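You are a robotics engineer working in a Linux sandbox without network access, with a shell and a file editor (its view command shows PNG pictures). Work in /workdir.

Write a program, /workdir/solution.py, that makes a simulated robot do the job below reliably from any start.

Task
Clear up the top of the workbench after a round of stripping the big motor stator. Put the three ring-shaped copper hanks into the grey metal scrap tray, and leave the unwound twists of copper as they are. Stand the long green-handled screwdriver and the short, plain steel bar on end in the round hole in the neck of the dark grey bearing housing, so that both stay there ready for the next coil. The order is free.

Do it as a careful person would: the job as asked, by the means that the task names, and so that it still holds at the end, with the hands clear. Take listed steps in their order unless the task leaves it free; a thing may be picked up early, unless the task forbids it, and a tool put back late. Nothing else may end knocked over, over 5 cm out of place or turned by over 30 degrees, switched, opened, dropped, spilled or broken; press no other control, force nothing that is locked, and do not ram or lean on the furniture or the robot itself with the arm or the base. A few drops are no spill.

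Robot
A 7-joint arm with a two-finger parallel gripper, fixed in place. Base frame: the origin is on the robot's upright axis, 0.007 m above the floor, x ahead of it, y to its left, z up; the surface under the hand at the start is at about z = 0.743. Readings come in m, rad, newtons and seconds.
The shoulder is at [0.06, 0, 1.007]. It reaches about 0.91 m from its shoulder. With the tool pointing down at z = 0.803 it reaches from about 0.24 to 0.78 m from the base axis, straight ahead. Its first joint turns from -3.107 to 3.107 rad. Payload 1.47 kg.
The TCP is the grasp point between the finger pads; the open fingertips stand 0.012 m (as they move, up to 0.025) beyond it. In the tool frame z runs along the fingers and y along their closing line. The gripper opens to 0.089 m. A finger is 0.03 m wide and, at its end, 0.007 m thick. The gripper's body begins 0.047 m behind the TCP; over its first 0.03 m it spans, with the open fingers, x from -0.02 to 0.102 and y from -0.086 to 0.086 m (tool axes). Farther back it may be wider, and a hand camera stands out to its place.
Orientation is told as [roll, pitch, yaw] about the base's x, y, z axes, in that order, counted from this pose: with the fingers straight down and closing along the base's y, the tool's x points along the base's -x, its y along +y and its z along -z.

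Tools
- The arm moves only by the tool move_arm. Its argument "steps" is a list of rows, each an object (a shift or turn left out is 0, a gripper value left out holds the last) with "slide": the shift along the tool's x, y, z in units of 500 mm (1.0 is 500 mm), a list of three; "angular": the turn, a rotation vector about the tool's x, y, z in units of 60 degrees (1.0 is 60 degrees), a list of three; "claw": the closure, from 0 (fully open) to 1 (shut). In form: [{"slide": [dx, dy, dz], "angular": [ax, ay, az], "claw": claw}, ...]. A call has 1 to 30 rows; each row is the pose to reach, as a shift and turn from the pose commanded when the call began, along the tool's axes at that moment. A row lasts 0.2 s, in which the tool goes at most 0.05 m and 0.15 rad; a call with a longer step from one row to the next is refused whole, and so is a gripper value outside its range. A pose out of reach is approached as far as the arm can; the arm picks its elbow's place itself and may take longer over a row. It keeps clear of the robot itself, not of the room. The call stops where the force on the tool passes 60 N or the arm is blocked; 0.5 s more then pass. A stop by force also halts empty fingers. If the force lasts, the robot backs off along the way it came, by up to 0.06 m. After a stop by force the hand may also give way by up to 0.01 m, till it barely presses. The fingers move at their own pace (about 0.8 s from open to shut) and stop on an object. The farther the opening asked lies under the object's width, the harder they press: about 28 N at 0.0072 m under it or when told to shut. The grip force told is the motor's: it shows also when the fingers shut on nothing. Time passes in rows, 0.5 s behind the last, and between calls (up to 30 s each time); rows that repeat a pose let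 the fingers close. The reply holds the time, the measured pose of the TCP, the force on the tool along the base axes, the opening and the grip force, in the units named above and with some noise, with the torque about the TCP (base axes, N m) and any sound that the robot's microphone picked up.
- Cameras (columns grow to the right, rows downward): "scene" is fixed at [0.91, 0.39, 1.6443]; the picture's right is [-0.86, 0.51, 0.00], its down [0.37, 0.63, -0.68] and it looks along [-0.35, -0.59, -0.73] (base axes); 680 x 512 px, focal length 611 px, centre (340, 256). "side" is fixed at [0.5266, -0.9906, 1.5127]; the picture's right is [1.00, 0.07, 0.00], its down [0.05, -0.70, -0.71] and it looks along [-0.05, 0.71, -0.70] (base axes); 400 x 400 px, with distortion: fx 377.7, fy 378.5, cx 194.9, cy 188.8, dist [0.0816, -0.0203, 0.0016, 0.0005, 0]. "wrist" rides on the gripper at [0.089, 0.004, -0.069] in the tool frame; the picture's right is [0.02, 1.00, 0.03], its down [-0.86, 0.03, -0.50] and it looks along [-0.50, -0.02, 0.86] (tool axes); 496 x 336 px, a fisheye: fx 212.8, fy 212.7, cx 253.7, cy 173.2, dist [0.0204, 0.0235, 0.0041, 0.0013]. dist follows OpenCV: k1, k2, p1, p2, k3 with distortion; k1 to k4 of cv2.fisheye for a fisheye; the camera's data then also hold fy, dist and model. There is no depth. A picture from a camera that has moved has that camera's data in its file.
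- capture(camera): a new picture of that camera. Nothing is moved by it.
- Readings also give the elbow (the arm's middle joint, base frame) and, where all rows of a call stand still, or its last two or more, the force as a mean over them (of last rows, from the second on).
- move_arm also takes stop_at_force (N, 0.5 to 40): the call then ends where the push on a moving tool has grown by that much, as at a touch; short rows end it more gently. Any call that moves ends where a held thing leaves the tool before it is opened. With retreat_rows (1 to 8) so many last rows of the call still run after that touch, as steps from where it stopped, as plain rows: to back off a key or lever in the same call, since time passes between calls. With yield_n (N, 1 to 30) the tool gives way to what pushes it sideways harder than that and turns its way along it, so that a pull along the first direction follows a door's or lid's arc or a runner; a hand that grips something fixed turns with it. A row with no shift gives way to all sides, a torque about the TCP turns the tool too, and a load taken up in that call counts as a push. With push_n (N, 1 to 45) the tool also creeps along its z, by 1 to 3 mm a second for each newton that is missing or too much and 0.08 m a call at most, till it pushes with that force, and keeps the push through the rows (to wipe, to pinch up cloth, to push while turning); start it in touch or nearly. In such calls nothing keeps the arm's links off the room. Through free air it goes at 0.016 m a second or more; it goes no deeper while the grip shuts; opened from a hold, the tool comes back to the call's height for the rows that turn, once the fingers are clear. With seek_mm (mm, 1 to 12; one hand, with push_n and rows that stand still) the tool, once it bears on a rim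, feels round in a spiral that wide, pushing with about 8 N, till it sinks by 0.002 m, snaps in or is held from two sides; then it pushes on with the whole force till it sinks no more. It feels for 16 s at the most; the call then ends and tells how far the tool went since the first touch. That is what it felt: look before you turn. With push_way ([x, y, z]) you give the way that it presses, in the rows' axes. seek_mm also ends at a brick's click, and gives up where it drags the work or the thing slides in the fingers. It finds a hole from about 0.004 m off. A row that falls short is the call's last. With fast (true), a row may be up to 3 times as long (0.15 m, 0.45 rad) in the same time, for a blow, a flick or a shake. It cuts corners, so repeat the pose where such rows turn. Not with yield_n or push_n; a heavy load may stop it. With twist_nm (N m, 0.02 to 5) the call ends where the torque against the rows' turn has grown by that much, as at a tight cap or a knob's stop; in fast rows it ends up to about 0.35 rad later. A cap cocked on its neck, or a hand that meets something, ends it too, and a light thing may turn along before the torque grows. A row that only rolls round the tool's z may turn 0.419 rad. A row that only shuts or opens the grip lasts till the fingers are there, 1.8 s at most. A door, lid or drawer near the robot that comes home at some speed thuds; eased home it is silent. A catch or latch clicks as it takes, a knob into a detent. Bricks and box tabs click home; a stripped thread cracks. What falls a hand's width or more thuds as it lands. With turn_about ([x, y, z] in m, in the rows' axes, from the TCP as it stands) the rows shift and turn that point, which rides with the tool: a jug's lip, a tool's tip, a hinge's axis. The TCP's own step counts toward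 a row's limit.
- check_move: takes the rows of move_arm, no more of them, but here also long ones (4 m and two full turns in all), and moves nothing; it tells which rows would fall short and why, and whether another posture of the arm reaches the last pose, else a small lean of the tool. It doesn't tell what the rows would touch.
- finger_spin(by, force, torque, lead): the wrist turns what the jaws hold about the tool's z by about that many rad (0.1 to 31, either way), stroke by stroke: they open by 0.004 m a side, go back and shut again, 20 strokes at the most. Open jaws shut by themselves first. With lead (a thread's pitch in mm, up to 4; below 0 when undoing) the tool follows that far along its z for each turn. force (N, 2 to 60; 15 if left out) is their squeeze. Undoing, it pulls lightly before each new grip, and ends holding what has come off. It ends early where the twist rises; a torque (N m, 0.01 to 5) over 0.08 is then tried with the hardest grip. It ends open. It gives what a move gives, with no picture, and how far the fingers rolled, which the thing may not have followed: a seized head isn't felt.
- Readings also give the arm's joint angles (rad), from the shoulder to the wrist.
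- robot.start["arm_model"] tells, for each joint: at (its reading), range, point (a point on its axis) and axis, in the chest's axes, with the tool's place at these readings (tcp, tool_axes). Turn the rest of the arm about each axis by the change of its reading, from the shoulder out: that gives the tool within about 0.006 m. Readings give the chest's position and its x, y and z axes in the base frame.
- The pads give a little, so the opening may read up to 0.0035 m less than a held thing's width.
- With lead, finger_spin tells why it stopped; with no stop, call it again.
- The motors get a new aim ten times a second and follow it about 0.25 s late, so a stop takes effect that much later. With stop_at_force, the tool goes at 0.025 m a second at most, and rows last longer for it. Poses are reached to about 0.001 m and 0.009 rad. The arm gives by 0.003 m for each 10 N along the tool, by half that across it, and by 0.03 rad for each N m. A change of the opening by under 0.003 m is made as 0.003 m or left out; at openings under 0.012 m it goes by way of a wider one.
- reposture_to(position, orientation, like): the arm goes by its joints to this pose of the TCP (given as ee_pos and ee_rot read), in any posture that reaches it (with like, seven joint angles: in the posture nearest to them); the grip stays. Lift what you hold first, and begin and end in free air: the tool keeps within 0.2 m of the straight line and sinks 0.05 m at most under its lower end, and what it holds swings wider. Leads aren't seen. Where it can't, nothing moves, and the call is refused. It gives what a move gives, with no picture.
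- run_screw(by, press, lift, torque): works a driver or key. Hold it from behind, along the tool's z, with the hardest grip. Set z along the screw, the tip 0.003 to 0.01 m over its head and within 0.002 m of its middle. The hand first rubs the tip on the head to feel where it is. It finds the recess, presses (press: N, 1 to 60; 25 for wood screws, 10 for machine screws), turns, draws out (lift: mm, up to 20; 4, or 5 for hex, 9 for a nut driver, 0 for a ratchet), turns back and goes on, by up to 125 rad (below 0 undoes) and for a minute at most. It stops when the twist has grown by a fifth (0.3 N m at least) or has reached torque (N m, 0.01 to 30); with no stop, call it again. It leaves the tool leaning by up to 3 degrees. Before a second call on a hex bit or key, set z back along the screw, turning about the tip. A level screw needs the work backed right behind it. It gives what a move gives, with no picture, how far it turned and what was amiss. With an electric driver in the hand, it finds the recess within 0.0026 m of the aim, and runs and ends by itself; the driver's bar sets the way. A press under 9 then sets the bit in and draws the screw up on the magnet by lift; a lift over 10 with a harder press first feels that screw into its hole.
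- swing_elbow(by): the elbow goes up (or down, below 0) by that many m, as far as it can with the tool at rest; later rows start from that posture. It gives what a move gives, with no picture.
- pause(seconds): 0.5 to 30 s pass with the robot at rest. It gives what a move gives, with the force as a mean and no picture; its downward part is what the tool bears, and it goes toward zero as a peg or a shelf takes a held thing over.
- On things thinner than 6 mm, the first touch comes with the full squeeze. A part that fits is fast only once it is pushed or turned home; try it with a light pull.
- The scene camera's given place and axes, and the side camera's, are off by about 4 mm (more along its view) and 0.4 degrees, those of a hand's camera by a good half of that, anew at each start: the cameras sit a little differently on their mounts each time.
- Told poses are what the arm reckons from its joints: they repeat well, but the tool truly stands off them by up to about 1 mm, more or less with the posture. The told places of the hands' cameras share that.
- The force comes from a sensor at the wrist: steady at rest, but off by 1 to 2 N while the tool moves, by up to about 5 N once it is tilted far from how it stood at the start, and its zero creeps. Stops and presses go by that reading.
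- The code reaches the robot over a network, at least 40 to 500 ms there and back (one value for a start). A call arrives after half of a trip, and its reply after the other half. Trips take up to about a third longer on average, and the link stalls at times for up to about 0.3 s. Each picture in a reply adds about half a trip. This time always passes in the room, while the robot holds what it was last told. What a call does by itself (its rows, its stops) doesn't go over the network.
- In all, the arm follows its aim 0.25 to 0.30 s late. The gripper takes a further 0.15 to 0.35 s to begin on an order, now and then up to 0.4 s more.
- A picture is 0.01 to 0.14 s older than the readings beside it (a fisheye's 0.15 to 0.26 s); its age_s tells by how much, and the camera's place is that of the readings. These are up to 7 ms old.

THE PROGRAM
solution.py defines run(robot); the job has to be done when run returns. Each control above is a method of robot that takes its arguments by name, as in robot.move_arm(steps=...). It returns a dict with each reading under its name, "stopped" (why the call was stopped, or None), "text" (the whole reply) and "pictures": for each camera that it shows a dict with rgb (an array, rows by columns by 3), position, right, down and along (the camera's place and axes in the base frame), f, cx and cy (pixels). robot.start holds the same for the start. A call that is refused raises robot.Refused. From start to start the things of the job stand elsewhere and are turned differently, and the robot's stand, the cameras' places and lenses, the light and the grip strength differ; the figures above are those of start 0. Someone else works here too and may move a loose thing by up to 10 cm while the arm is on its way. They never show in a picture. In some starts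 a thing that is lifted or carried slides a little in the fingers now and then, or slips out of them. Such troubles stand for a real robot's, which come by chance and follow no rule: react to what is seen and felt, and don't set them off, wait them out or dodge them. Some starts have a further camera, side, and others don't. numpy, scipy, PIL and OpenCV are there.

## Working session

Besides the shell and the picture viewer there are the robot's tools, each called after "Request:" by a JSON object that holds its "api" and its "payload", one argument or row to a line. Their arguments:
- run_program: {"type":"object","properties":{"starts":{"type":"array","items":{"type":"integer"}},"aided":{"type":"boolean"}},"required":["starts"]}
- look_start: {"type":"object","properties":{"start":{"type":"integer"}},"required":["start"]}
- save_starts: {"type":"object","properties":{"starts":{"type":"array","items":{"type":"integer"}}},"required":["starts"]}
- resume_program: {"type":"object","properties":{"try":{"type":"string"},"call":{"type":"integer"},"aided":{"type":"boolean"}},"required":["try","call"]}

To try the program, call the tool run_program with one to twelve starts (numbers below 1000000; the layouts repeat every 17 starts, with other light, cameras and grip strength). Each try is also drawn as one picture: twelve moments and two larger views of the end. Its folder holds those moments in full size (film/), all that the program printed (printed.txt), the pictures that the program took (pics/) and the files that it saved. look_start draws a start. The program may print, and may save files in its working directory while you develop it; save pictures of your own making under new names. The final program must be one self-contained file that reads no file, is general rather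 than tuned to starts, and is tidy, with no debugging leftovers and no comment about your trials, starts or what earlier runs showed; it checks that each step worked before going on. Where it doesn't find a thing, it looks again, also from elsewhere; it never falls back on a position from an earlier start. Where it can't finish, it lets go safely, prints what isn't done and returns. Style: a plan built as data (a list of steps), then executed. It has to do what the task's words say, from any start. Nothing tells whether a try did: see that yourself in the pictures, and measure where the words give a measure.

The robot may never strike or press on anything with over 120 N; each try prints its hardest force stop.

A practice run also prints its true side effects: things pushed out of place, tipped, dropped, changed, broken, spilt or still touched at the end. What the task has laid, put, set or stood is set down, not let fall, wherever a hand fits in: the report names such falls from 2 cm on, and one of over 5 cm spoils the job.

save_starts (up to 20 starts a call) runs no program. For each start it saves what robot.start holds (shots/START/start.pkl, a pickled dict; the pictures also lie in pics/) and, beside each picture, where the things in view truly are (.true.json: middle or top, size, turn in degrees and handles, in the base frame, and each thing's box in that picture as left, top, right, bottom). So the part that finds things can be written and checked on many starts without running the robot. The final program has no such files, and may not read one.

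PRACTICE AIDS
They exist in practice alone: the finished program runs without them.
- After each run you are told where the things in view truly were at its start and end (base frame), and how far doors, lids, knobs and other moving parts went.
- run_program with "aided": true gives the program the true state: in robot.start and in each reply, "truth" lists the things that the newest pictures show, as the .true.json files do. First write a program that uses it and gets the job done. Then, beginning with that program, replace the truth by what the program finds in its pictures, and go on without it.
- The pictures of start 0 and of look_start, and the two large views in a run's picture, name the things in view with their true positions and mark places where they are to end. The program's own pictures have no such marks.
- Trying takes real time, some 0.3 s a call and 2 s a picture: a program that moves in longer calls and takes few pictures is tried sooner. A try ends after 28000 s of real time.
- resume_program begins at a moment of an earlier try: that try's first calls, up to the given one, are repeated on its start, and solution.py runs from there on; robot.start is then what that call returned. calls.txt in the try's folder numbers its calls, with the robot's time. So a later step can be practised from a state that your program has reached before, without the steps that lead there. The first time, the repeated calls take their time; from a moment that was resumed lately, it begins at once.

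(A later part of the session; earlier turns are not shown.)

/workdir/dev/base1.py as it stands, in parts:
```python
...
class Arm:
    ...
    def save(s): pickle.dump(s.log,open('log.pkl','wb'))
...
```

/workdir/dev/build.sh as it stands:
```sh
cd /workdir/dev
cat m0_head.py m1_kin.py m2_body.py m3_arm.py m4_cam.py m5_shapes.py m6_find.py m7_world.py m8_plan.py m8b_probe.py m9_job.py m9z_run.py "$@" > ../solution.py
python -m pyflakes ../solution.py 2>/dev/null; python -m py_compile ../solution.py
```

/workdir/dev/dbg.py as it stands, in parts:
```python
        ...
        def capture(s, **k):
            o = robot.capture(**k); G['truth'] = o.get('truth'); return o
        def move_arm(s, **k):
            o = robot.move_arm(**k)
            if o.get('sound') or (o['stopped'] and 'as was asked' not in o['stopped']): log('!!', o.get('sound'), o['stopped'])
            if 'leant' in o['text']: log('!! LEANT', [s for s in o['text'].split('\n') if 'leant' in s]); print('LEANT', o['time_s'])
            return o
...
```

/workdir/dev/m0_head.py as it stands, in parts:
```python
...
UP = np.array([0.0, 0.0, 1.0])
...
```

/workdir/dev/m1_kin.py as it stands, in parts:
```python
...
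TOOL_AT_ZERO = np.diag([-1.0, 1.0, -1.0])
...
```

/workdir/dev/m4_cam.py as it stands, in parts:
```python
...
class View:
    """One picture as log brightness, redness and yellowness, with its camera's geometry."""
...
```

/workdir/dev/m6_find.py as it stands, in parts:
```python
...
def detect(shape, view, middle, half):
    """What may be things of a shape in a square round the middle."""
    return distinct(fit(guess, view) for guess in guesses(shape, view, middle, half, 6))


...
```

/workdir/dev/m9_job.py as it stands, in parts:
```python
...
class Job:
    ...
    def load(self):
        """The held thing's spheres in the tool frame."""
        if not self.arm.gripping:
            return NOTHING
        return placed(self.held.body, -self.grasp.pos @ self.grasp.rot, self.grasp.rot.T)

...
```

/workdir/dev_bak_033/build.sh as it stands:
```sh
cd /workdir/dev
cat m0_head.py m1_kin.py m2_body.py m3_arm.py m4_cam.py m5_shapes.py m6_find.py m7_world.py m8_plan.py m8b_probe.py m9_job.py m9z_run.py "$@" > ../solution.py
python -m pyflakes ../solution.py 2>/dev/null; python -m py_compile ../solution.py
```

```bash
cd /workdir/dev; cat dbg.py; cat lg.sh; sh build.sh dbg.py; wc -l ../solution.py
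```

```text
# ---- development logging (not part of the final program)
import pickle, time, functools
np.set_printoptions(precision=3, suppress=True, linewidth=200)
LOG = open('log.txt', 'w'); PICS = []; G = {}
def log(*a): print('%6.1f %5.1f' % (G['job'].arm.reading['time_s'] if 'job' in G else 0, time.process_time()), *a, file=LOG, flush=True)
def brief(x):
    if isinstance(x, Thing): return '<%s %s %.0f %s %.2f>' % (x.shape.name, x.pos, np.degrees(x.yaw), x.size, x.score) + ('' if x.up[2] == 1 else str(x.up))
    if isinstance(x, Shape): return x.name
    if isinstance(x, (list, tuple)): return '[' + ' '.join(map(brief, x[:4])) + ']'
    if isinstance(x, np.ndarray): return str(x) if x.size < 8 else '..'
    if isinstance(x, (float, np.floating)): return '%.4f' % x
    if isinstance(x, (int, bool, str, np.bool_, np.integer)) or x is None: return str(x)
    return '.'
def traced(cls, *names):
    for name in names:
        def make(f, name=name):
            @functools.wraps(f)
            def g(self, *a, **k):
                try: r = f(self, *a, **k)
                except Exception as e: log(name, brief(a), 'RAISED', repr(e)); raise
                log(name, brief(a), '->', brief(r), *(['tip', self.tip, self.arm.reading['ft_force']] if cls is Probe else [])); return r
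            return g
        setattr(cls, name, make(getattr(cls, name)))
traced(Job, 'sightings', 'confirm', 'take', 'put_back', 'next_hank'); traced(Probe, 'sound', 'sidle'); traced(Arm, 'lower', 'pivot', 'raise_elbow')
_init = Job.__init__
def _i(self, robot): _init(self, robot); G['job'] = self
Job.__init__ = _i
_travel = Job.travel
def _t(self, pos, rot, posture):
    _travel(self, pos, rot, posture); log('travel', pos, 'z', rot[:, 2], 'q', posture, 'dq %.2f' % np.abs(posture - self.arm.joints).max())
Job.travel = _t
_open = Arm.open_to
def _o(self, w): _open(self, w); log('open_to', w, self.width, self.reading['ft_force'], self.reading.get('sound') or '')
Arm.open_to = _o
_pic = Arm.picture
def _p(self, camera):
    p = _pic(self, camera); j = G['job']; truth = G.get('truth') or []
    PICS.append(dict(cam=camera, pic=p, o={x: self.reading[x] for x in ('ee_pos', 'ee_rot', 'width')}, load=j.load, truth=truth, top=j.world.top, step=G.get('step'),
                     things=[(t.shape.name, t.pos, t.yaw, t.size) for t in j.world.things]))
    log('PICTURE', len(PICS) - 1, camera); return p
Arm.picture = _p
_follow = Arm.follow
TRACK = []
def _f(self, positions, rotations, force=None):
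    j = G['job']; TRACK.append((np.array(positions), np.array(rotations), self.width, j.load, force, G.get('step'), self.reading['time_s'], self.joints, angle_between(self.measured()[1], self.rot)))
    if FAULT and self.gripping and G.get('carrying') and RND.random() < FAULT.get(j.held.shape.name, 0) and G.setdefault('faults', 0) < FAULT.get('max', 3) and G.get('faulted') != G['step']:
        n = int(RND.uniform(*FAULT['range']) * len(positions)) + 1
        if 'wall' in FAULT:
            tray = j.world.one(TRAY); mid = np.array([p - R @ j.grasp.rot.T @ j.grasp.pos for p, R in zip(positions, rotations)])
            d = (np.abs((mid - tray.pos) @ tray.rot)[:, :2] - TRAY_HALF * tray.size).max(1); want = RND.uniform(*FAULT['wall'])
            n = int(np.argmax(d < want + 0.012)) + 1 if (d < want + 0.012).any() else 0
        if n:
            _follow(self, positions[:n], rotations[:n]); G['faults'] += 1; G['faulted'] = G['step']
            log('!! INJECTED', n, len(positions), self.pos, *(['%.3f' % d[n - 1]] if 'wall' in FAULT else [])); self.open_to(0.07); self.open_to(0); raise Trouble('injected slip')
    try: return _follow(self, positions, rotations, force)
    except NoWay: log('!! SHORT', positions[-1], self.measured()[0], self.joints, self.reading['text'][:400].replace('\n', ' | ')); raise
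Arm.follow = _f
_carry = Job.carry
def _c(self, goals):
    G['carrying'] = True
    try: _carry(self, goals)
    finally: G['carrying'] = False
Job.carry = _c
FAULT = {}; RND = np.random.default_rng()
_sr = standing_rod
def standing_rod(shape, *a):
    r = _sr(shape, *a); d = unit(r[1][-1, :3] - r[1][0, :3]); log('standing', shape.name, '%.2f' % r[0], 'way %.0f lean %.0f' % (np.degrees(bearing(d)), np.degrees(np.arccos(d[2])))); return r
_ex = execute
def execute(job, step, *a):
    G['step'] = step.aim; log('==== STEP', step.aim); r = _ex(job, step, *a); log('==== END', r); return r
_run = run
def run(robot):
    class Spy:
        def __getattr__(s, n): return getattr(robot, n)
        def capture(s, **k):
            o = robot.capture(**k); G['truth'] = o.get('truth'); return o
        def move_arm(s, **k):
            o = robot.move_arm(**k)
            if o.get('sound') or (o['stopped'] and 'as was asked' not in o['stopped']): log('!!', o.get('sound'), o['stopped'])
            if 'leant' in o['text']: log('!! LEANT', [s for s in o['text'].split('\n') if 'leant' in s]); print('LEANT', o['time_s'])
            return o
    spy = Spy()
    if not robot.start.get('pictures'):
        print('resumed', list(robot.start))
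        spy.start = dict(robot.start); spy.start.update(robot.pause(seconds=1))
        spy.start['pictures'] = {c: robot.capture(camera=c)['pictures'][c] for c in ('scene', 'wrist')}
    try: _run(spy)
    finally: pickle.dump(TRACK, open('track.pkl', 'wb')); pickle.dump(PICS, open('log.pkl', 'wb')); print('t=%.0f pics=%d cpu=%.0f top=%.4f' % (G['job'].arm.reading['time_s'], len(PICS), time.process_time(), G['job'].world.top))
# usage: lg.sh run 'from regex' 'to regex' [extra grep -v]
sed -n "/$2/,/$3/p" /workdir/runs/$1/log.txt | sed -E 's/ +0\.7[3-6][0-9]? *\] (-?[0-9]+ \[)/] \1/g; s/  +/ /g' | grep -v -E "${4:-xxxx}" | cut -c1-${W:-210}
1560 ../solution.py
```

Request:
{"api": "run_program", "payload": {
  "starts": [1002],
  "aided": true
}}

```text
start 1002: the program ran to its end; ended at 357 s after 179 calls; force stops 1, the hardest at 60 N; side effects: none; picture: runs/041_start1002/film.png
truly, at the start (base frame, m): tied copper hank middle [0.588, -0.149, 0.761], turned -41.0 degrees; copper scrap tray top [0.771, 0.012, 0.753], turned -131.0 degrees; tied copper hank middle [0.469, -0.252, 0.761], turned -125.0 degrees; tied copper hank middle [0.521, -0.356, 0.761], turned -130.0 degrees; flat screwdriver middle [0.461, -0.481, 0.762], turned 25.0 degrees; bearing housing bore top [0.358, -0.398, 0.766], turned -118.0 degrees; steel bar middle [0.606, -0.315, 0.756], turned -53.0 degrees
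truly, at the end (base frame, m): tied copper hank middle [0.775, 0.086, 0.764], turned -73.0 degrees; copper scrap tray top [0.771, 0.012, 0.753], turned -131.0 degrees; tied copper hank middle [0.801, -0.051, 0.764], turned -132.0 degrees; tied copper hank middle [0.675, -0.029, 0.764], turned -73.0 degrees; flat screwdriver middle [0.313, -0.42, 0.902], turned 27.0 degrees; steel bar middle [0.369, -0.406, 0.857], turned 155.0 degrees; bearing housing middle [0.356, -0.398, 0.787], turned -119.0 degrees; pulled copper coil middle [0.709, -0.262, 0.759]; half drawn copper coil middle [0.683, -0.455, 0.786]; 21 mm shim ring middle [0.408, -0.561, 0.752], turned -104.0 degrees; press lever middle [0.189, -0.569, 0.93], turned to -0.0 degrees (shut 0.0, open 100.0)
truly, parts that move: press lever turns from 0 (shut) to 100 (open) degrees: -0 at the start, -0 to -0 on the way, -0 at the end; press ram slides from 0 (shut) to 38 (open) mm: -0 at the start, -0 to -0 on the way, -0 at the end
All done.
t=357 pics=33 cpu=18 top=0.7507
```

```bash
cd /workdir; grep -n '!!' runs/041_start1002/log.txt | cut -c1-400; n=$(grep -n '!!' runs/041_start1002/log.txt | head -1 | cut -d: -f1); sed -n "$((n-14)),$((n+14))p" runs/041_start1002/log.txt | cut -c1-230
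```

```text
122: 139.1  12.6 !! None stopped in row 7: the force on the tool passed its limit at 60 N (the readings are from after the stop); the commanded pose is now the measured one
 105.8  11.1 ==== STEP 2 of 3 hanks in the tray
 109.6  11.2 travel [ 0.472 -0.189  0.915] z [-0.018 -0.292 -0.956] q [-0.314 -0.038 -0.002  2.276 -0.381  0.864  1.636] dq 0.40
 110.7  11.2 PICTURE 16 wrist
 110.7  11.3 sightings [hank . [ 0.467 -0.25   0.751] 0.1500] -> [<hank [ 0.471 -0.254  0.751] 56 [1.007 1.017] 0.95> <hank [ 0.522 -0.357  0.751] 46 [0.951 1.019] 0.59>]
 110.7  11.6 sightings [steel bar . [ 0.609 -0.316  0.751] 0.1200] -> [<steel bar [ 0.61  -0.318  0.751] 127 [1.016 1.   ] 0.94>]
 110.7  11.6 confirm [<hank [ 0.467 -0.25   0.751] 55 [1.006 1.005] 0.95> . [[ 0.465 -0.251  1.002]]] -> <hank [ 0.471 -0.254  0.751] 56 [1.007 1.017] 0.95>
 110.7  11.6 next_hank [] -> <hank [ 0.471 -0.254  0.751] 56 [1.007 1.017] 0.95>
 112.9  12.2 open_to 0.054 0.054 [0.3, 0.1, 0.3] 
 118.7  12.2 travel [ 0.429 -0.257  0.836] z [ 0.068  0.187 -0.98 ] q [-0.682  0.172  0.001  2.231  0.259  0.821 -2.086] dq 0.37
 119.8  12.2 PICTURE 17 wrist
 125.7  12.3 lower [0.0600 0.0060 3 [0. 0. 1.]] -> -0.0004
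 128.2  12.3 open_to 0 0.022 [0.5, -0.5, 3.6] 
 130.5  12.3 take [<hank [ 0.471 -0.254  0.751] 56 [1.007 1.017] 0.95> .] -> None
 135.2  12.6 travel [ 0.759 -0.051  0.847] z [ 0.089  0.178 -0.98 ] q [-0.129  0.899  0.001  1.074  0.209  1.11  -1.322] dq 0.13
 139.1  12.6 !! None stopped in row 7: the force on the tool passed its limit at 60 N (the readings are from after the stop); the commanded pose is now the measured one
 141.0  12.6 lower [0.0680 0.0120 4] -> 0.0027
 142.6  12.6 open_to 0.054 0.0536 [0.2, 0.0, 0.3] 
 147.4  12.6 travel [ 0.726 -0.031  1.084] z [ 0.218  0.212 -0.953] q [-0.129  0.561  0.001  1.008  0.244  1.382 -0.901] dq 0.19
 148.5  12.6 PICTURE 18 wrist
 148.5  12.8 sightings [scrap tray . [0.773 0.014 0.751] 0.1500] -> [<scrap tray [0.771 0.015 0.751] 49 [1.008 1.067] 0.62>]
 148.5  12.8 confirm [<scrap tray [0.773 0.014 0.751] 49 [1.012 1.066] 0.75> . [[0.769 0.014 1.172]]] -> <scrap tray [0.771 0.015 0.751] 49 [1.008 1.067] 0.62>
 148.5  12.9 sightings [hank . [0.773 0.014 0.751] 0.2000] -> [<hank [ 0.802 -0.047  0.751] 47 [0.999 1.011] 0.98> <hank [0.776 0.091 0.751] 108 [0.99  1.009] 0.95>]
 148.5  12.9 ==== END True
 148.5  12.9 ==== STEP 3 of 3 hanks in the tray
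 152.6  13.0 travel [ 0.474 -0.394  0.915] z [ 0.217  0.192 -0.957] q [-0.867  0.385  0.002  1.708  0.334  1.079 -1.732] dq 0.43
 153.7  13.0 PICTURE 19 wrist
 153.7  13.1 sightings [hank . [ 0.52  -0.353  0.751] 0.1500] -> [<hank [ 0.52  -0.353  0.751] 50 [0.988 1.019] 0.97>]
 153.7  13.4 sightings [steel bar . [ 0.609 -0.316  0.751] 0.1200] -> [<steel bar [ 0.608 -0.313  0.751] 127 [1.027 1.   ] 0.88>]
 153.7  13.4 confirm [<hank [ 0.52  -0.353  0.751] 51 [0.981 1.03 ] 0.96> . [[ 0.52  -0.351  1.002]]] -> <hank [ 0.52  -0.353  0.751] 50 [0.988 1.019] 0.97>
```

```bash
cd /workdir; grep -n -E " 13[0-9]\.| 14[0-3]\." runs/041_start1002/calls.txt; cat runs/041_start1002/printed.txt; sed -n 95,108p runs/041_start1002/log.txt | cut -c1-220; grep -l "passed its limit" runs/*/log.txt
```

```text
73:73 130.5 s move_arm
74:74 135.2 s move_arm
75:75 139.1 s move_arm
76:76 141.0 s move_arm
77:77 142.6 s move_arm
All done.
t=357 pics=33 cpu=18 top=0.7507
  77.4  10.5 PICTURE 14 wrist
  83.3  10.5 lower [0.0600 0.0060 3 [0. 0. 1.]] -> -0.0004
  85.8  10.5 open_to 0 0.0216 [-0.2, -1.7, 3.1] 
  88.0  10.5 take [<hank [ 0.592 -0.149  0.751] 138 [0.984 1.021] 0.92> .] -> None
  92.6  10.8 travel [0.752 0.053 0.845] z [ 0.  0. -1.] q [ 0.076  0.953 -0.     0.961 -0.     1.227  1.064] dq 0.13
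  98.3  10.8 lower [0.0680 0.0120 4] -> 0.0023
 100.0  10.8 open_to 0.054 0.054 [0.1, 0.0, 0.1] 
 104.8  10.9 travel [0.713 0.039 1.084] z [ 0.27  -0.143 -0.952] q [ 0.118  0.429 -0.001  1.226 -0.185  1.235  0.673] dq 0.14
 105.8  10.9 PICTURE 15 wrist
 105.8  11.1 sightings [scrap tray . [0.77  0.007 0.751] 0.1500] -> [<scrap tray [0.773 0.014 0.751] 49 [1.012 1.066] 0.75>]
 105.8  11.1 confirm [<scrap tray [0.77  0.007 0.751] 49 [1.061 1.051] 0.60> . [[0.768 0.01  1.172]]] -> <scrap tray [0.773 0.014 0.751] 49 [1.012 1.066] 0.75>
 105.8  11.1 sightings [hank . [0.773 0.014 0.751] 0.2000] -> [<hank [0.777 0.089 0.751] 107 [0.991 1.008] 0.96>]
 105.8  11.1 ==== END True
 105.8  11.1 ==== STEP 2 of 3 hanks in the tray
runs/025_start24/log.txt
runs/025_start31/log.txt
runs/041_start1002/log.txt
```

View /workdir/runs/041_start1002/film.png

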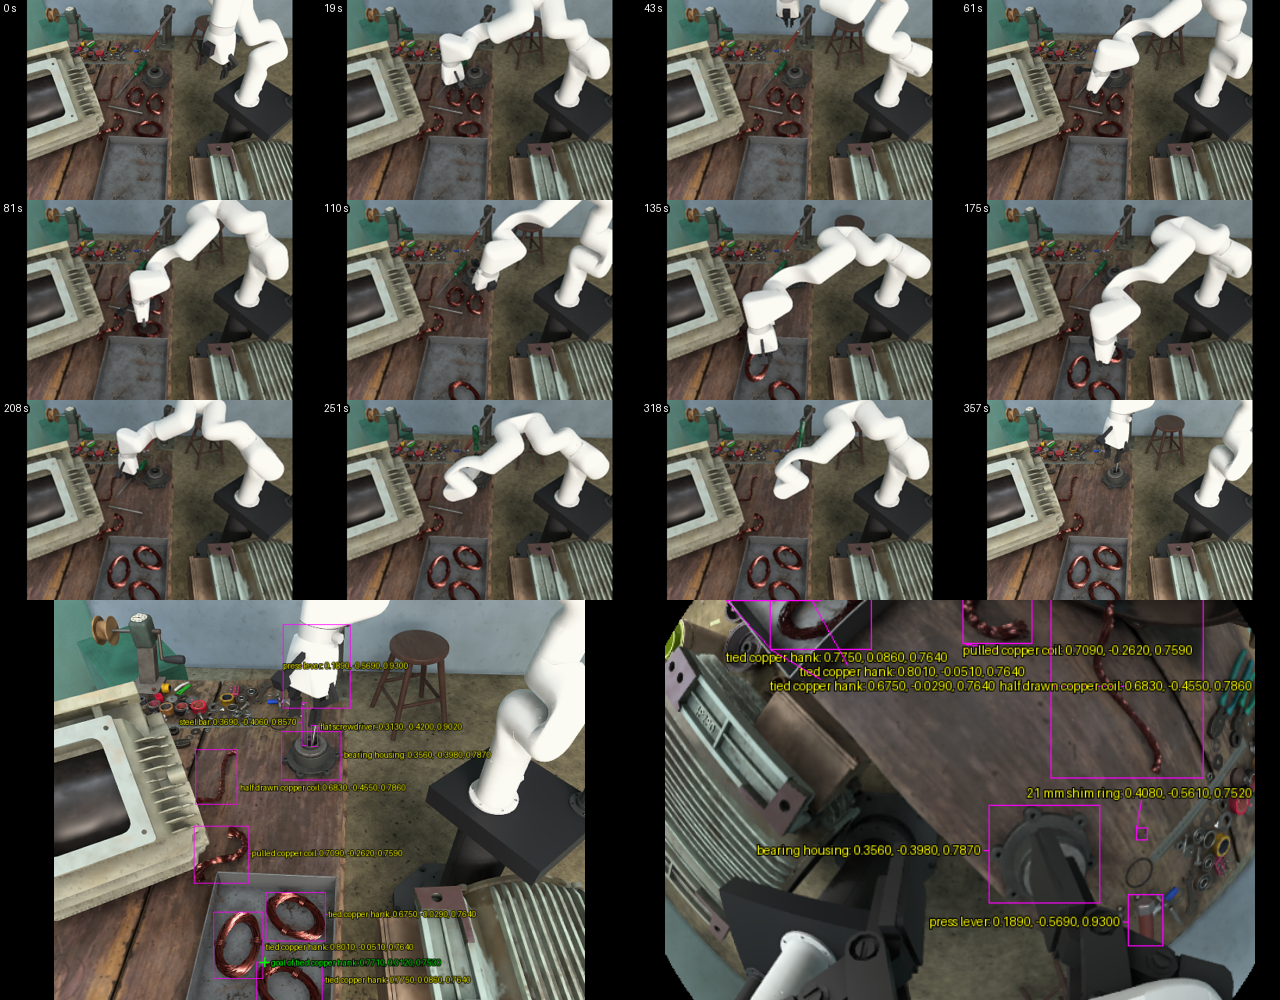

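```bash
cd /workdir/dev; cat > t_force.py <<'EOF'

def run(robot):
    from types import SimpleNamespace
    r = robot.pause(seconds=0.5)
    rot = Rotation.from_euler("xyz", r["ee_rot"]).as_matrix() @ TOOL_AT_ZERO
    print(r['ee_pos'], r['ft_force'], r['torque'], r['width'])
    for k in range(12):
        r = robot.move_arm(steps=[{"slide": (-0.001 * UP @ rot / 0.5).tolist()}], stop_at_force=4)
        print(r['ee_pos'], r['ft_force'], r['torque'], r['width'], r['stopped'], r.get('sound'))
        if r['stopped'] or r['ft_force'][2] > 8: break
    robot.capture(camera='wrist'); robot.capture(camera='scene')
EOF
sh build.sh t_force.py
```

```text
(no output)
```

Request:
{"api": "resume_program", "payload": {
  "try": "041_start1002",
  "call": 75
}}

```text
start 1002: the program ran to its end; ended at 145 s after 8 calls; force stops 0; side effects: scrap tray is still touched; hank is still touched; picture: runs/042_start1002/film.png
truly, at the start (base frame, m): tied copper hank middle [0.588, -0.149, 0.761], turned -41.0 degrees; copper scrap tray top [0.771, 0.012, 0.753], turned -131.0 degrees; tied copper hank middle [0.469, -0.252, 0.761], turned -125.0 degrees; tied copper hank middle [0.521, -0.356, 0.761], turned -130.0 degrees; flat screwdriver middle [0.461, -0.481, 0.762], turned 25.0 degrees; bearing housing bore top [0.358, -0.398, 0.766], turned -118.0 degrees; steel bar middle [0.606, -0.315, 0.756], turned -53.0 degrees
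truly, at the end (base frame, m): tied copper hank middle [0.775, 0.086, 0.764], turned -73.0 degrees; copper scrap tray top [0.771, 0.012, 0.753], turned -131.0 degrees; tied copper hank middle [0.799, -0.05, 0.764], turned -132.0 degrees; tied copper hank middle [0.521, -0.356, 0.761], turned -130.0 degrees; flat screwdriver middle [0.461, -0.481, 0.762], turned 25.0 degrees; steel bar middle [0.606, -0.315, 0.756], turned -53.0 degrees; copper scrap tray middle [0.771, 0.012, 0.779], turned -131.0 degrees; pulled copper coil middle [0.709, -0.262, 0.759]; small stator middle [0.959, 0.268, 0.83], turned -131.0 degrees; torn cardboard middle [0.961, 0.273, 0.753], turned -131.0 degrees; half drawn copper coil middle [0.683, -0.455, 0.786]; motor stator middle [0.891, -0.418, 0.959], turned -102.0 degrees
truly, parts that move: press lever turns from 0 (shut) to 100 (open) degrees: -0 at the start, -0 to -0 on the way, -0 at the end; press ram slides from 0 (shut) to 38 (open) mm: -0 at the start, -0 to -0 on the way, -0 at the end
[0.7579, -0.0498, 0.7852] [0.1, 0.0, -2.9] [-0.01, 0.11, 0.0] 0.022
[0.7575, -0.0501, 0.784] [0.1, 0.0, -2.9] [0.0, 0.12, 0.0] 0.022 None None
[0.7574, -0.0496, 0.7827] [0.0, 0.1, -2.9] [-0.02, 0.11, 0.0] 0.022 None None
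[0.7573, -0.0497, 0.7827] [0.1, 0.1, -2.8] [-0.03, 0.13, 0.0] 0.022 None None
[0.7573, -0.0496, 0.7813] [0.3, 0.2, -2.3] [-0.03, 0.12, 0.01] 0.022 None None
[0.7574, -0.0496, 0.7816] [0.0, -0.1, -2.0] [0.0, 0.09, 0.01] 0.022 stopped in row 1: the force on the tool changed by as much as was asked; the commanded pose now lies on the row's line, as far along as the tool got None
```

```bash
cd /workdir/dev; cat > t_force.py <<'EOF'

def run(robot):
    r = robot.start
    rot = Rotation.from_euler("xyz", r["ee_rot"]).as_matrix() @ TOOL_AT_ZERO
    z0 = r['ee_pos'][2]
    print(r['ee_pos'], r['ft_force'], r['torque'], r['width'])
    for pace, force in [(0.0015, 4)] * 4 + [(0.0015, 3)] * 3 + [(0.001, 4)] * 3:
        n = int(0.02 / pace) + 1
        t = r['time_s']
        r = robot.move_arm(steps=[{"slide": (-0.02 * (k + 1) / n * UP @ rot / 0.5).tolist()} for k in range(n)], stop_at_force=force)
        print(pace, force, round(r['time_s'] - t, 2), r['ee_pos'], r['ft_force'], r['torque'], r['width'], (r['stopped'] or '')[:70], r.get('sound'))
        r = robot.move_arm(steps=[{"slide": ((z0 - r['ee_pos'][2]) * UP @ rot / 0.5).tolist()}])
EOF
sh build.sh t_force.py
```

```text
(no output)
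```

Request:
{"api": "resume_program", "payload": {
  "try": "041_start1002",
  "call": 75
}}

```text
start 1002: the program ran to its end; ended at 171 s after 20 calls; force stops 7, the hardest at 60 N; side effects: hank is still touched; picture: runs/043_start1002/film.png
truly, at the start (base frame, m): tied copper hank middle [0.588, -0.149, 0.761], turned -41.0 degrees; copper scrap tray top [0.771, 0.012, 0.753], turned -131.0 degrees; tied copper hank middle [0.469, -0.252, 0.761], turned -125.0 degrees; tied copper hank middle [0.521, -0.356, 0.761], turned -130.0 degrees; flat screwdriver middle [0.461, -0.481, 0.762], turned 25.0 degrees; bearing housing bore top [0.358, -0.398, 0.766], turned -118.0 degrees; steel bar middle [0.606, -0.315, 0.756], turned -53.0 degrees
truly, at the end (base frame, m): tied copper hank middle [0.775, 0.086, 0.764], turned -73.0 degrees; copper scrap tray top [0.771, 0.012, 0.753], turned -131.0 degrees; tied copper hank middle [0.803, -0.056, 0.768], turned -132.0 degrees; tied copper hank middle [0.521, -0.356, 0.761], turned -130.0 degrees; flat screwdriver middle [0.461, -0.481, 0.762], turned 25.0 degrees; steel bar middle [0.606, -0.315, 0.756], turned -53.0 degrees; copper scrap tray middle [0.771, 0.012, 0.779], turned -131.0 degrees; pulled copper coil middle [0.709, -0.262, 0.759]; small stator middle [0.959, 0.268, 0.83], turned -131.0 degrees; torn cardboard middle [0.961, 0.273, 0.753], turned -131.0 degrees; half drawn copper coil middle [0.683, -0.455, 0.786]; motor stator middle [0.891, -0.418, 0.959], turned -102.0 degrees
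[0.7581, -0.0499, 0.7853] [0.2, 0.1, -2.7] [-0.02, 0.12, -0.01] 0.022
0.0015 4 2.1 [0.757, -0.0498, 0.7816] [1.0, -0.3, -0.4] [-0.02, 0.01, -0.01] 0.022 stopped in row 8: the force on the tool passed its limit at 60 N (the  None
0.0015 4 1.9 [0.7579, -0.0505, 0.7814] [0.0, -0.2, -2.1] [0.01, 0.16, 0.0] 0.022 stopped in row 7: the force on the tool passed its limit at 60 N (the  None
0.0015 4 1.8 [0.7586, -0.0514, 0.7818] [0.5, -0.2, -1.9] [-0.01, 0.15, -0.01] 0.022 stopped in row 7: the force on the tool passed its limit at 60 N (the  None
0.0015 4 1.8 [0.7583, -0.0518, 0.7814] [-0.6, 0.2, -0.8] [-0.04, 0.04, 0.0] 0.022 stopped in row 6: the force on the tool changed by as much as was aske None
0.0015 3 2.3 [0.7582, -0.0524, 0.7815] [0.3, -0.2, -1.0] [-0.02, 0.11, 0.01] 0.022 stopped in row 9: the force on the tool changed by as much as was aske None
0.0015 3 2.0 [0.7601, -0.0519, 0.7819] [0.6, -0.4, -2.1] [0.02, 0.14, 0.0] 0.022 stopped in row 7: the force on the tool passed its limit at 60 N (the  None
0.0015 3 1.7 [0.7602, -0.0529, 0.7815] [-1.0, -0.7, 4.3] [-0.01, 0.12, -0.01] 0.022 stopped in row 6: the force on the tool passed its limit at 60 N (the  None
0.001 4 2.5 [0.76, -0.0535, 0.7814] [-5.2, -0.5, 10.3] [-0.18, 0.04, -0.09] 0.022 stopped in row 10: the force on the tool passed its limit at 60 N (the None
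0.001 4 2.2 [0.7599, -0.0546, 0.7818] [-0.2, 0.3, -1.8] [-0.08, 0.09, -0.02] 0.022 stopped in row 8: the force on the tool changed by as much as was aske None
0.001 4 2.2 [0.7613, -0.0548, 0.7815] [0.8, -0.4, 1.1] [-0.04, 0.11, 0.01] 0.022 stopped in row 8: the force on the tool passed its limit at 60 N (the  None
```

```bash
cd /workdir; for r in 025_start24 025_start31; do n=$(grep -n 'passed its limit' runs/$r/log.txt | head -1 | cut -d: -f1); sed -n "$((n-4)),$((n+2))p" runs/$r/log.txt | cut -c1-230; echo; done; grep -n "def tray_goals" -A32 dev/m8_plan.py; grep -n "def grasps_on" -B32 -A25 dev/m8_plan.py
```

```text
 261.0  18.0 PICTURE 28 wrist
 261.0  18.2 sightings [hank . [0.351 0.575 0.754] 0.1500] -> [<hank [0.434 0.629 0.754] 77 [0.963 1.018] 0.96> <hank [0.348 0.574 0.754] 123 [1.008 0.992] 0.90>]
 261.0  18.2 confirm [<hank [0.351 0.575 0.754] 122 [1.024 1.008] 0.84> . [[0.349 0.574 1.005]]] -> <hank [0.348 0.574 0.754] 123 [1.008 0.992] 0.90>
 262.9  18.7 open_to 0.054 0.054 [0.1, 0.1, 0.1] 
 262.9  18.8 !! None stopped in row 4: the force on the tool passed its limit at 60 N (the readings are from after the stop); the commanded pose is now the measured one
 264.1  18.8 take [<hank [0.348 0.574 0.754] 123 [1.008 0.992] 0.90> .] RAISED Trouble('stopped in row 4: the force on the tool passed its limit at 60 N (the readings are from after the stop); the commanded pose is now the measure
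 265.7  18.8 travel [0.358 0.5   0.921] z [-0.005  0.226 -0.974] q [ 0.994  0.287  0.001  1.871  0.177  0.802 -0.792] dq 0.21

 384.9  29.1 sightings [hank . [0.233 0.533 0.758] 0.5000] -> []
 384.9  29.3 sightings [hank . [0.233 0.533 0.758] 0.5000] -> []
 384.9  29.5 sightings [hank . [0.233 0.533 0.758] 0.5000] -> [<hank [0.072 0.788 0.758] 47 [0.981 1.047] 0.69> <hank [0.276 0.717 0.758] 80 [0.959 1.058] 0.44>]
 384.9  29.7 sightings [hank . [0.233 0.533 0.758] 0.5000] -> [<hank [0.271 0.899 0.758] 106 [0.964 0.963] 0.49> <hank [0.281 0.713 0.758] 57 [0.954 1.059] 0.49>]
 384.9  29.8 !! None stopped in row 10: the force on the tool passed its limit at 60 N (the readings are from after the stop); the commanded pose is now the measured one
 388.5  29.8 confirm [<hank [0.271 0.899 0.758] 106 [0.964 0.963] 0.49> . []] RAISED Trouble('stopped in row 10: the force on the tool passed its limit at 60 N (the readings are from after the stop); the commanded pose is now the 
 388.5  30.0 sightings [hank . [0.233 0.533 0.758] 0.5000] -> []

204:def tray_goals(world, hank, still_to_come):
205-    """Places on the tray's floor that keep off its walls and off other hanks, and leave the near side to those to come."""
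206-    tray, ways = world.one(TRAY), np.arange(24) * np.pi / 12
207-    long, short = HANK_AXES * hank.size + HANK_WALL / 2
208-
209-    def extent(angle):
210-        return np.hypot(long * np.cos(angle), short * np.sin(angle))
211-
212-    def crowding(pos_a, yaw_a, pos_b, yaw_b):
213-        reach_a, reach_b = extent(ways - yaw_a[:, None]), extent(ways - yaw_b[:, None])
214-        gap = ((pos_a[:, None] - pos_b) @ heading(ways).T - reach_a[:, None] - reach_b).max(2)
215-        return 60 * over(0.014, gap) + np.minimum(600 * over(0.006, gap), 8)
216-
217-    x, y, yaw = np.array(list(product(np.linspace(-1, 1, 11), np.linspace(-1, 1, 5), np.arange(6) * np.pi / 6))).T
218-    room = TRAY_HALF * tray.size - 0.02 - np.column_stack([extent(yaw), extent(yaw - np.pi / 2)])
219-    pos, yaw = tray.pos + (np.column_stack([x, y]) * room) @ tray.rot.T[:2], yaw + tray.yaw
220-    cost = 500 * over(np.linalg.norm((pos - world.shoulder)[:, :2], axis=1), 0.77) ** 2
221-    for other in world.all(HANK):
222-        cost += crowding(pos, yaw, other.pos[None], np.array([other.yaw]))[:, 0] * (other is not hank)
223-    between = crowding(pos, yaw, pos, yaw)
224-    second = between + cost
225-    if still_to_come == 1:
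226-        cost = cost + second.min(1)
227-    elif still_to_come > 1:
228-        cost = cost + [(row[:, None] + row + between).min() for row in second]
229-    cost -= 4 * still_to_come * (pos - tray.pos) @ unit(tray.pos - world.middle)
230-    rise = (TRAY_HEIGHT + 0.02) * UP
231-    return Goals(np.tile(pos + rise, (2, 1)), turn(np.outer(np.r_[yaw, yaw + np.pi], UP)), np.tile(cost, 2),
232-                 lambda at, rot: [(at, rot), (at - rise, rot)])
233-
234-
235-def bench_goals(thing):
236-    """Places on the bench at or near where a thing was taken from."""
15-
16-@dataclass
17-class Grasps:
18-    """Tool poses in a thing's own frame, with a cost each."""
19-    pos: np.ndarray
20-    rot: np.ndarray
21-    cost: np.ndarray
22-
23-    def __getitem__(self, index):
24-        return Grasps(self.pos[index], self.rot[index], self.cost[index])
25-
26-    def tool(self, pos, rot):
27-        """The tool poses when the thing is at the given poses."""
28-        return pos + (rot @ self.pos[..., None])[..., 0], rot @ self.rot
29-
30-
31-def pinches(sites, tilts, leans, opening):
32-    """Grasps from above at sites (x, y, direction of the wall or rod, cost), with the fingertips just off the bench.
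33-
34-    Tilts turn the tool about its closing line and leans about the wall or rod; both are (angle, cost).
35-    """
36-    tip = fingertip(opening)
37-    corners = np.array(list(product((-0.015, 0.015), (-opening / 2 - 0.007, opening / 2 + 0.007), (tip,))))
38-    either_way = [sorted({(sign * angle, cost) for angle, cost in turns for sign in (1, -1)}) for turns in (tilts, leans)]
39-    x, y, way, cost, flip, tilt, tilt_cost, lean, lean_cost = np.array(
40-        [np.hstack(choice) for choice in product(sites, (0, np.pi), *either_way)]).T
41-    rot = Rotation.from_euler("ZXY", np.column_stack([way + flip, lean, tilt])).as_matrix() @ TOOL_AT_ZERO
42-    pos = np.column_stack([x, y, 0 * x]) - rot[:, :, 2] * (tip - 0.007)
43-    pos[:, 2] = 0.001 - (rot[:, 2] @ corners.T).min(1)
44-    return Grasps(pos, rot, cost + tilt_cost + lean_cost)
45-
46-
47:def grasps_on(thing):
48-    if thing.shape is HANK:
49-        points, normals = oval(*HANK_AXES * thing.size, 0, 16)
50-        sites = [(*point[:2], bearing(normal) + np.pi / 2, 2 * normal[0] ** 2) for point, normal in zip(points, normals)]
51-        tilts, leans = [(0, 0), (0.2, 0.2), (0.35, 0.6), (0.5, 1.4), (0.7, 3)], [(0, 0), (0.12, 1)]
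52-    elif thing.shape is DRIVER:
53-        sites = [(COLLAR_X + 0.035 + x, 0, 0, 60 * x) for x in (0, 0.01, 0.025, 0.04, 0.07)]
54-        tilts, leans = [(0, 0), (0.12, 0.3), (0.24, 1.5), (0.4, 4)], [(0, 0), (0.1, 0.3), (0.2, 0.9), (0.3, 2.5)]
55-    else:
56-        sites = [(x, 0, 0, 300 * x * x) for x in np.linspace(-0.06, 0.06, 9)]
57-        tilts, leans = [(0, 0), (0.12, 0.1), (0.24, 0.5), (0.36, 1.5), (0.5, 3)], [(0, 0), (0.08, 1)]
58-    return pinches(sites, tilts, leans, HANDLING[thing.shape].opening)
59-
60-
61-class Planner:
62-    def __init__(self, arm, world):
63-        self.arm, self.world, self.kinematics = arm, world, arm.kinematics
64-
65-    def body(self, postures, width, load=NOTHING):
66-        """Spheres round the arm, the hand and its load."""
67-        pos, rot, points, axes = self.kinematics.forward(postures)
68-        return np.concatenate([link_spheres(points, axes), placed(np.vstack([hand_spheres(width), load]), pos, rot)], 1)
69-
70-    def strain(self, q):
71-        """The cost of postures near a joint's end, a stretched or folded elbow or a straight wrist."""
72-        margin = np.minimum(q - self.kinematics.low, self.kinematics.high - q)
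```

```bash
cd /workdir; cat runs/03[89]_*/log.txt | grep -o "lower \[0.0680.*" | awk '{print $NF}' | sort -n | tr '\n' ' '; echo; cat runs/03[89]_*/log.txt | grep -A1 "lower \[0.0600" | grep open_to | awk '$5>0.016{print $5, $8}' | tr -d ']' | sort -k2 -n | awk '{printf "%s ", $2}'; echo; grep -n "TRAY_HEIGHT\b" dev/m*.py | head; grep -n "def fingertip" -A6 dev/m*.py
```

```text
-0.0007 -0.0005 -0.0004 -0.0000 0.0007 0.0008 0.0009 0.0009 0.0010 0.0012 0.0012 0.0013 0.0014 0.0015 0.0015 0.0016 0.0016 0.0016 0.0016 0.0017 0.0017 0.0017 0.0018 0.0018 0.0018 0.0018 0.0018 0.0019 0.0020 0.0020 0.0020 0.0021 0.0021 0.0021 0.0021 0.0022 0.0022 0.0022 0.0023 0.0023 0.0023 0.0024 0.0025 0.0026 0.0032 0.0043 0.0048 0.0049 0.0053 0.0058 0.0095 0.0107 0.0124 0.0127 0.0127 0.0127 0.0183 0.0469 
-0.6 0.3 0.8 1.6 1.8 1.9 2.0 2.0 2.0 2.0 2.2 2.2 2.3 2.3 2.4 2.4 2.5 2.5 2.5 2.6 2.6 2.6 2.6 2.6 2.7 2.7 2.7 2.8 2.8 2.9 2.9 3.0 3.0 3.0 3.0 3.2 3.3 3.3 3.3 3.3 3.3 3.5 3.5 3.6 3.6 3.6 3.6 3.8 3.9 3.9 3.9 4.0 4.0 4.0 4.1 4.5 4.5 5.0 5.0 5.2 5.2 5.3 
dev/m5_shapes.py:10:TRAY_HALF, TRAY_HEIGHT = np.array([0.167, 0.122]), 0.051
dev/m5_shapes.py:95:    [(*frame_edges(TRAY_HALF + 0.001, TRAY_HEIGHT, 30), -9 * (REDDER + YELLOWER)),
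dev/m5_shapes.py:96:     (*frame_edges(TRAY_HALF - 0.002, TRAY_HEIGHT, 15), -4 * BRIGHTER)],
dev/m8_plan.py:230:    rise = (TRAY_HEIGHT + 0.02) * UP
dev/m9_job.py:293:            rise = self.arm.lower(TRAY_HEIGHT + 0.017, 0.012, 4)
dev/m2_body.py:2:def fingertip(width):
dev/m2_body.py-3-    """How far the fingertips stand beyond the TCP at an opening."""
dev/m2_body.py-4-    return np.sqrt(0.055 ** 2 - (width / 2 - 0.009) ** 2) - 0.030
dev/m2_body.py-5-
dev/m2_body.py-6-
dev/m2_body.py-7-def hand_spheres(width):
dev/m2_body.py-8-    """Rows of (x, y, z, radius) in the tool frame that enclose the gripper and its camera."""
```

```bash
cd /workdir/dev; cat > t_force.py <<'EOF'

def run(robot):
    r = robot.start
    rot = Rotation.from_euler("xyz", r["ee_rot"]).as_matrix() @ TOOL_AT_ZERO
    z0 = r['ee_pos'][2]
    print(r['ee_pos'], r['ft_force'], r['torque'], r['width'], r['joint angles'])
    for depth in (0.003, 0.0045, 0.006, 0.0075, 0.009, 0.0105):
        n = round(depth / 0.0015)
        t = r['time_s']
        r = robot.move_arm(steps=[{"slide": (-depth * (k + 1) / n * UP @ rot / 0.5).tolist()} for k in range(n)], stop_at_force=4)
        print(depth, round(r['time_s'] - t, 2), r['ee_pos'], r['ft_force'], r['torque'], r['width'], (r['stopped'] or '')[:70], r.get('sound'))
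        if r['stopped'] and 'limit' in r['stopped']: txt = r['text']
        r = robot.move_arm(steps=[{"slide": (((z0 - r['ee_pos'][2]) if r['stopped'] else depth) * UP @ rot / 0.5).tolist()}])
        print('   back', r['ee_pos'], r['ft_force'])
    print(locals().get('txt', '')[:900])
EOF
sh build.sh t_force.py
```

```text
(no output)
```

Request:
{"api": "resume_program", "payload": {
  "try": "041_start1002",
  "call": 75
}}

```text
start 1002: the program ran to its end; ended at 158 s after 12 calls; force stops 2, the hardest at 60 N; side effects: hank is still touched; picture: runs/044_start1002/film.png
truly, at the start (base frame, m): tied copper hank middle [0.588, -0.149, 0.761], turned -41.0 degrees; copper scrap tray top [0.771, 0.012, 0.753], turned -131.0 degrees; tied copper hank middle [0.469, -0.252, 0.761], turned -125.0 degrees; tied copper hank middle [0.521, -0.356, 0.761], turned -130.0 degrees; flat screwdriver middle [0.461, -0.481, 0.762], turned 25.0 degrees; bearing housing bore top [0.358, -0.398, 0.766], turned -118.0 degrees; steel bar middle [0.606, -0.315, 0.756], turned -53.0 degrees
truly, at the end (base frame, m): tied copper hank middle [0.775, 0.086, 0.764], turned -73.0 degrees; copper scrap tray top [0.771, 0.012, 0.753], turned -131.0 degrees; tied copper hank middle [0.801, -0.053, 0.768], turned -132.0 degrees; tied copper hank middle [0.521, -0.356, 0.761], turned -130.0 degrees; flat screwdriver middle [0.461, -0.481, 0.762], turned 25.0 degrees; steel bar middle [0.606, -0.315, 0.756], turned -53.0 degrees; copper scrap tray middle [0.771, 0.012, 0.779], turned -131.0 degrees; pulled copper coil middle [0.709, -0.262, 0.759]; small stator middle [0.959, 0.268, 0.83], turned -131.0 degrees; torn cardboard middle [0.961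, 0.273, 0.753], turned -131.0 degrees; half drawn copper coil middle [0.683, -0.455, 0.786]; motor stator middle [0.891, -0.418, 0.959], turned -102.0 degrees
[0.7581, -0.0499, 0.7853] [0.2, 0.1, -2.7] [-0.02, 0.12, -0.01] 0.022 [-0.038, 0.977, -0.147, 1.121, 0.368, 1.005, -1.415]
0.003 1.1 [0.7578, -0.0499, 0.782] [0.3, 0.2, -3.0] [-0.02, 0.15, 0.02] 0.022  None
   back [0.7571, -0.0497, 0.7849] [0.3, -0.1, -3.0]
0.0045 2.3 [0.7571, -0.0497, 0.7817] [0.5, 0.0, -1.5] [-0.04, 0.15, 0.01] 0.022 stopped in row 3: the force on the tool changed by as much as was aske None
   back [0.7582, -0.0499, 0.7871] [0.1, 0.2, -2.7]
0.006 2.3 [0.7573, -0.0499, 0.7817] [0.6, 0.1, -2.1] [-0.01, 0.19, 0.01] 0.022 stopped in row 4: the force on the tool changed by as much as was aske None
   back [0.7579, -0.0496, 0.7858] [0.1, 0.2, -2.8]
0.0075 2.1 [0.7568, -0.0507, 0.7818] [-1.0, -0.2, -2.6] [0.01, 0.1, -0.01] 0.022 stopped in row 5: the force on the tool passed its limit at 60 N (the  None
   back [0.7577, -0.051, 0.7837] [0.1, 0.0, -2.9]
0.009 2.0 [0.7583, -0.0515, 0.7814] [-0.3, 0.1, -0.8] [-0.06, -0.02, 0.01] 0.022 stopped in row 6: the force on the tool changed by as much as was aske None
   back [0.7581, -0.0503, 0.7851] [0.0, 0.1, -3.0]
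0.0105 2.0 [0.758, -0.0515, 0.7815] [-1.7, 0.0, 1.3] [-0.07, -0.17, -0.04] 0.022 stopped in row 7: the force on the tool passed its limit at 60 N (the  None
   back [0.7586, -0.052, 0.7852] [0.0, 0.1, -3.0]
time_s: 156.8
ee_pos: [0.758, -0.0515, 0.7815]
ee_rot: [0.002, 0.2, -2.035]
ft_force: [-1.7, 0.0, 1.3]
torque: [-0.07, -0.17, -0.04]
width: 0.022
gripper_force: 28.4
joint angles: [-0.047, 0.984, -0.134, 1.117, 0.358, 1.002, -1.414]
elbow: [0.3319, -0.0201, 1.1261]
joints allow a turn about the tool's z of: [4.712, -1.92]
chest position: [0.0, 0.0, 1.0069]
chest axes: [[1.0, 0.0, 0.0001], [0.0, 1.0, 0.0], [-0.0001, 0.0, 1.0]]
stops so far: 2, the hardest at 60 N
stopped in row 7: the force on the tool passed its limit at 60 N (the readings are from after the stop); the commanded pose is now the measured one
```

```bash
cd /workdir; cat runs/040_start1005/printed.txt; ls runs/040_start1005/pics | grep png | tr '\n' ' '; echo; sed -n 36,66p runs/040_start1005/calls.txt | tr '\n' ';'; python3 - <<'EOF'
from PIL import Image
import glob
def sheet(run, names, out):
    ims=[Image.open(f'runs/{run}/pics/{n}_wrist.png') for n in names]
    W,H=ims[0].size
    s=Image.new('RGB',(W*len(ims),H))
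    for i,im in enumerate(ims): s.paste(im,(i*W,0))
    return s
a=sheet('040_start1002',['053','058','069'],None)
a.save('/tmp/a.png')
EOF
```

```text
1 of 3 hanks in the tray: the fingers didn't close on the hank
All done.
000_scene.png 000_side.png 000_wrist.png 005_wrist.png 010_wrist.png 013_wrist.png 021_wrist.png 023_scene.png 025_side.png 029_wrist.png 032_wrist.png 036_wrist.png 040_wrist.png 042_scene.png 044_side.png 048_wrist.png 051_wrist.png 056_wrist.png 066_wrist.png 071_wrist.png 088_wrist.png 091_wrist.png 096_wrist.png 114_wrist.png 118_wrist.png 123_wrist.png 139_wrist.png 142_wrist.png 145_wrist.png 150_wrist.png 185_wrist.png 189_wrist.png 192_wrist.png 196_wrist.png 216_wrist.png 219_wrist.png 222_wrist.png 225_wrist.png 
36 55.6 s pause;37 55.6 s capture;38 59.2 s move_arm;39 60.3 s pause;40 60.4 s capture;41 63.2 s move_arm;42 64.2 s pause;43 64.3 s capture;44 67.2 s move_arm;45 71.1 s move_arm;46 72.1 s pause;47 72.2 s capture;48 75.6 s move_arm;49 76.4 s move_arm;50 78.6 s move_arm;51 80.4 s move_arm;52 81.6 s move_arm;53 83.4 s move_arm;54 84.5 s pause;55 84.6 s capture;56 86.7 s move_arm;57 88.7 s move_arm;58 89.8 s pause;59 89.8 s capture;60 93.3 s move_arm;61 95.7 s move_arm;62 96.5 s move_arm;63 98.3 s move_arm;64 100.5 s move_arm;65 104.4 s move_arm;66 108.2 s move_arm;
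```

View /tmp/a.png

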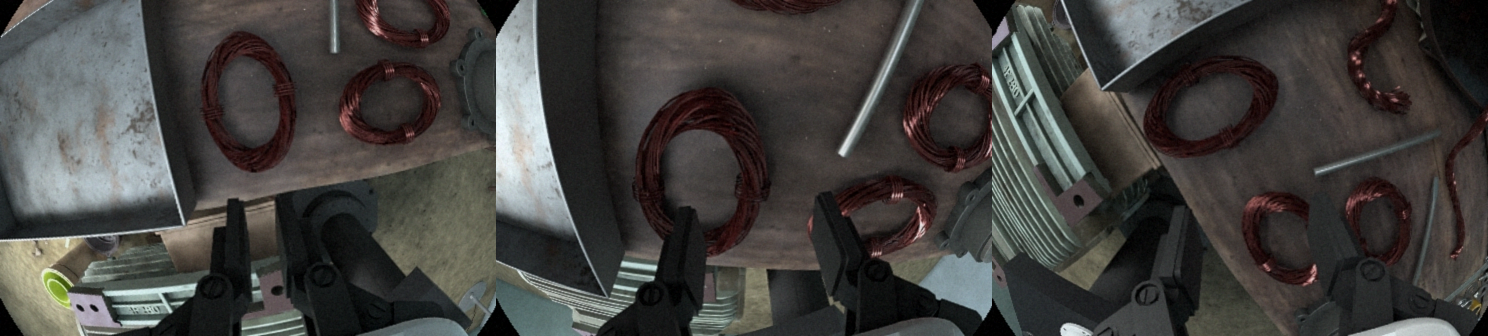

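```bash
cd /workdir; sh dev/build.sh; cat > /tmp/m.py <<'EOF'
import sys, json; sys.path.insert(0,'/workdir')
import numpy as np, solution as S
from PIL import Image
np.set_printoptions(precision=3, suppress=True)
def pic(run,n):
    d=json.load(open(f'/workdir/runs/{run}/pics/{n}_wrist.json')); d['rgb']=np.array(Image.open(f'/workdir/runs/{run}/pics/{n}_wrist.png').convert('RGB')); return d
for run,ns in (('040_start1002',['053','058','069','074']),('040_start1005',['051','056','066','071'])):
    for n in ns:
        p=pic(run,n); v=S.View(p,S.NOTHING)
        al=np.array(p['along']); c=np.array(p['position']); m=c+al*(0.75-c[2])/al[2]
        print(run,n,[(h.pos[:2],round(np.degrees(h.yaw)),round(h.score,2)) for h in S.detect(S.HANK,v,m,0.15)])
EOF
python3 /tmp/m.py; sed -n 56,72p runs/040_start1002/calls.txt | tr '\n' ';'; echo; sed -n 44,56p runs/040_start1002/calls.txt | tr '\n' ';'
```

```text
040_start1002 053 [(array([ 0.59 , -0.148]), 137, np.float64(0.92)), (array([ 0.472, -0.251]), 52, np.float64(0.87)), (array([ 0.562, -0.136]), 4, np.float64(0.28))]
040_start1002 058 [(array([ 0.589, -0.146]), 136, np.float64(0.8)), (array([ 0.463, -0.263]), 35, np.float64(0.51)), (array([ 0.619, -0.156]), 13, np.float64(0.33)), (array([ 0.524, -0.329]), 111, np.float64(0.3))]
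040_start1002 069 [(array([ 0.578, -0.115]), 133, np.float64(0.9)), (array([ 0.469, -0.247]), 50, np.float64(0.65)), (array([ 0.503, -0.252]), 122, np.float64(0.35)), (array([ 0.607, -0.126]), 13, np.float64(0.32)), (array([ 0.679, -0.29 ]), 57, np.float64(0.32))]
040_start1002 074 [(array([ 0.581, -0.117]), 129, np.float64(0.76)), (array([ 0.473, -0.25 ]), 56, np.float64(0.69)), (array([ 0.461, -0.286]), 133, np.float64(0.36)), (array([ 0.56 , -0.085]), 98, np.float64(0.3)), (array([ 0.546, -0.249]), 75, np.float64(0.27))]
040_start1005 051 [(array([ 0.672, -0.292]), 113, np.float64(0.94)), (array([ 0.558, -0.384]), 27, np.float64(0.61)), (array([ 0.757, -0.446]), 63, np.float64(0.32)), (array([ 0.528, -0.38 ]), 142, np.float64(0.3))]
040_start1005 056 [(array([ 0.558, -0.384]), 27, np.float64(0.86)), (array([ 0.671, -0.291]), 110, np.float64(0.79)), (array([ 0.782, -0.434]), 149, np.float64(0.38)), (array([ 0.57 , -0.352]), 99, np.float64(0.32)), (array([ 0.584, -0.401]), 111, np.float64(0.27))]
040_start1005 066 [(array([ 0.668, -0.293]), 105, np.float64(0.91)), (array([ 0.557, -0.383]), 27, np.float64(0.83)), (array([ 0.571, -0.35 ]), 100, np.float64(0.32)), (array([ 0.686, -0.268]), 16, np.float64(0.31)), (array([ 0.654, -0.324]), 41, np.float64(0.3))]
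040_start1005 071 [(array([ 0.557, -0.384]), 27, np.float64(0.86)), (array([ 0.666, -0.292]), 101, np.float64(0.77)), (array([ 0.78 , -0.435]), 156, np.float64(0.4)), (array([ 0.651, -0.324]), 35, np.float64(0.39))]
56 91.8 s capture;57 93.8 s move_arm;58 96.9 s move_arm;59 98.0 s pause;60 98.1 s capture;61 101.6 s move_arm;62 103.8 s move_arm;63 104.7 s move_arm;64 106.3 s move_arm;65 108.6 s move_arm;66 112.6 s move_arm;67 116.4 s move_arm;68 118.3 s move_arm;69 120.0 s move_arm;70 122.1 s move_arm;71 124.8 s move_arm;72 125.9 s pause;
44 71.8 s capture;45 74.5 s move_arm;46 76.7 s move_arm;47 77.8 s pause;48 77.9 s capture;49 81.2 s move_arm;50 82.1 s move_arm;51 84.3 s move_arm;52 86.4 s move_arm;53 87.7 s move_arm;54 90.6 s move_arm;55 91.7 s pause;56 91.8 s capture;
```

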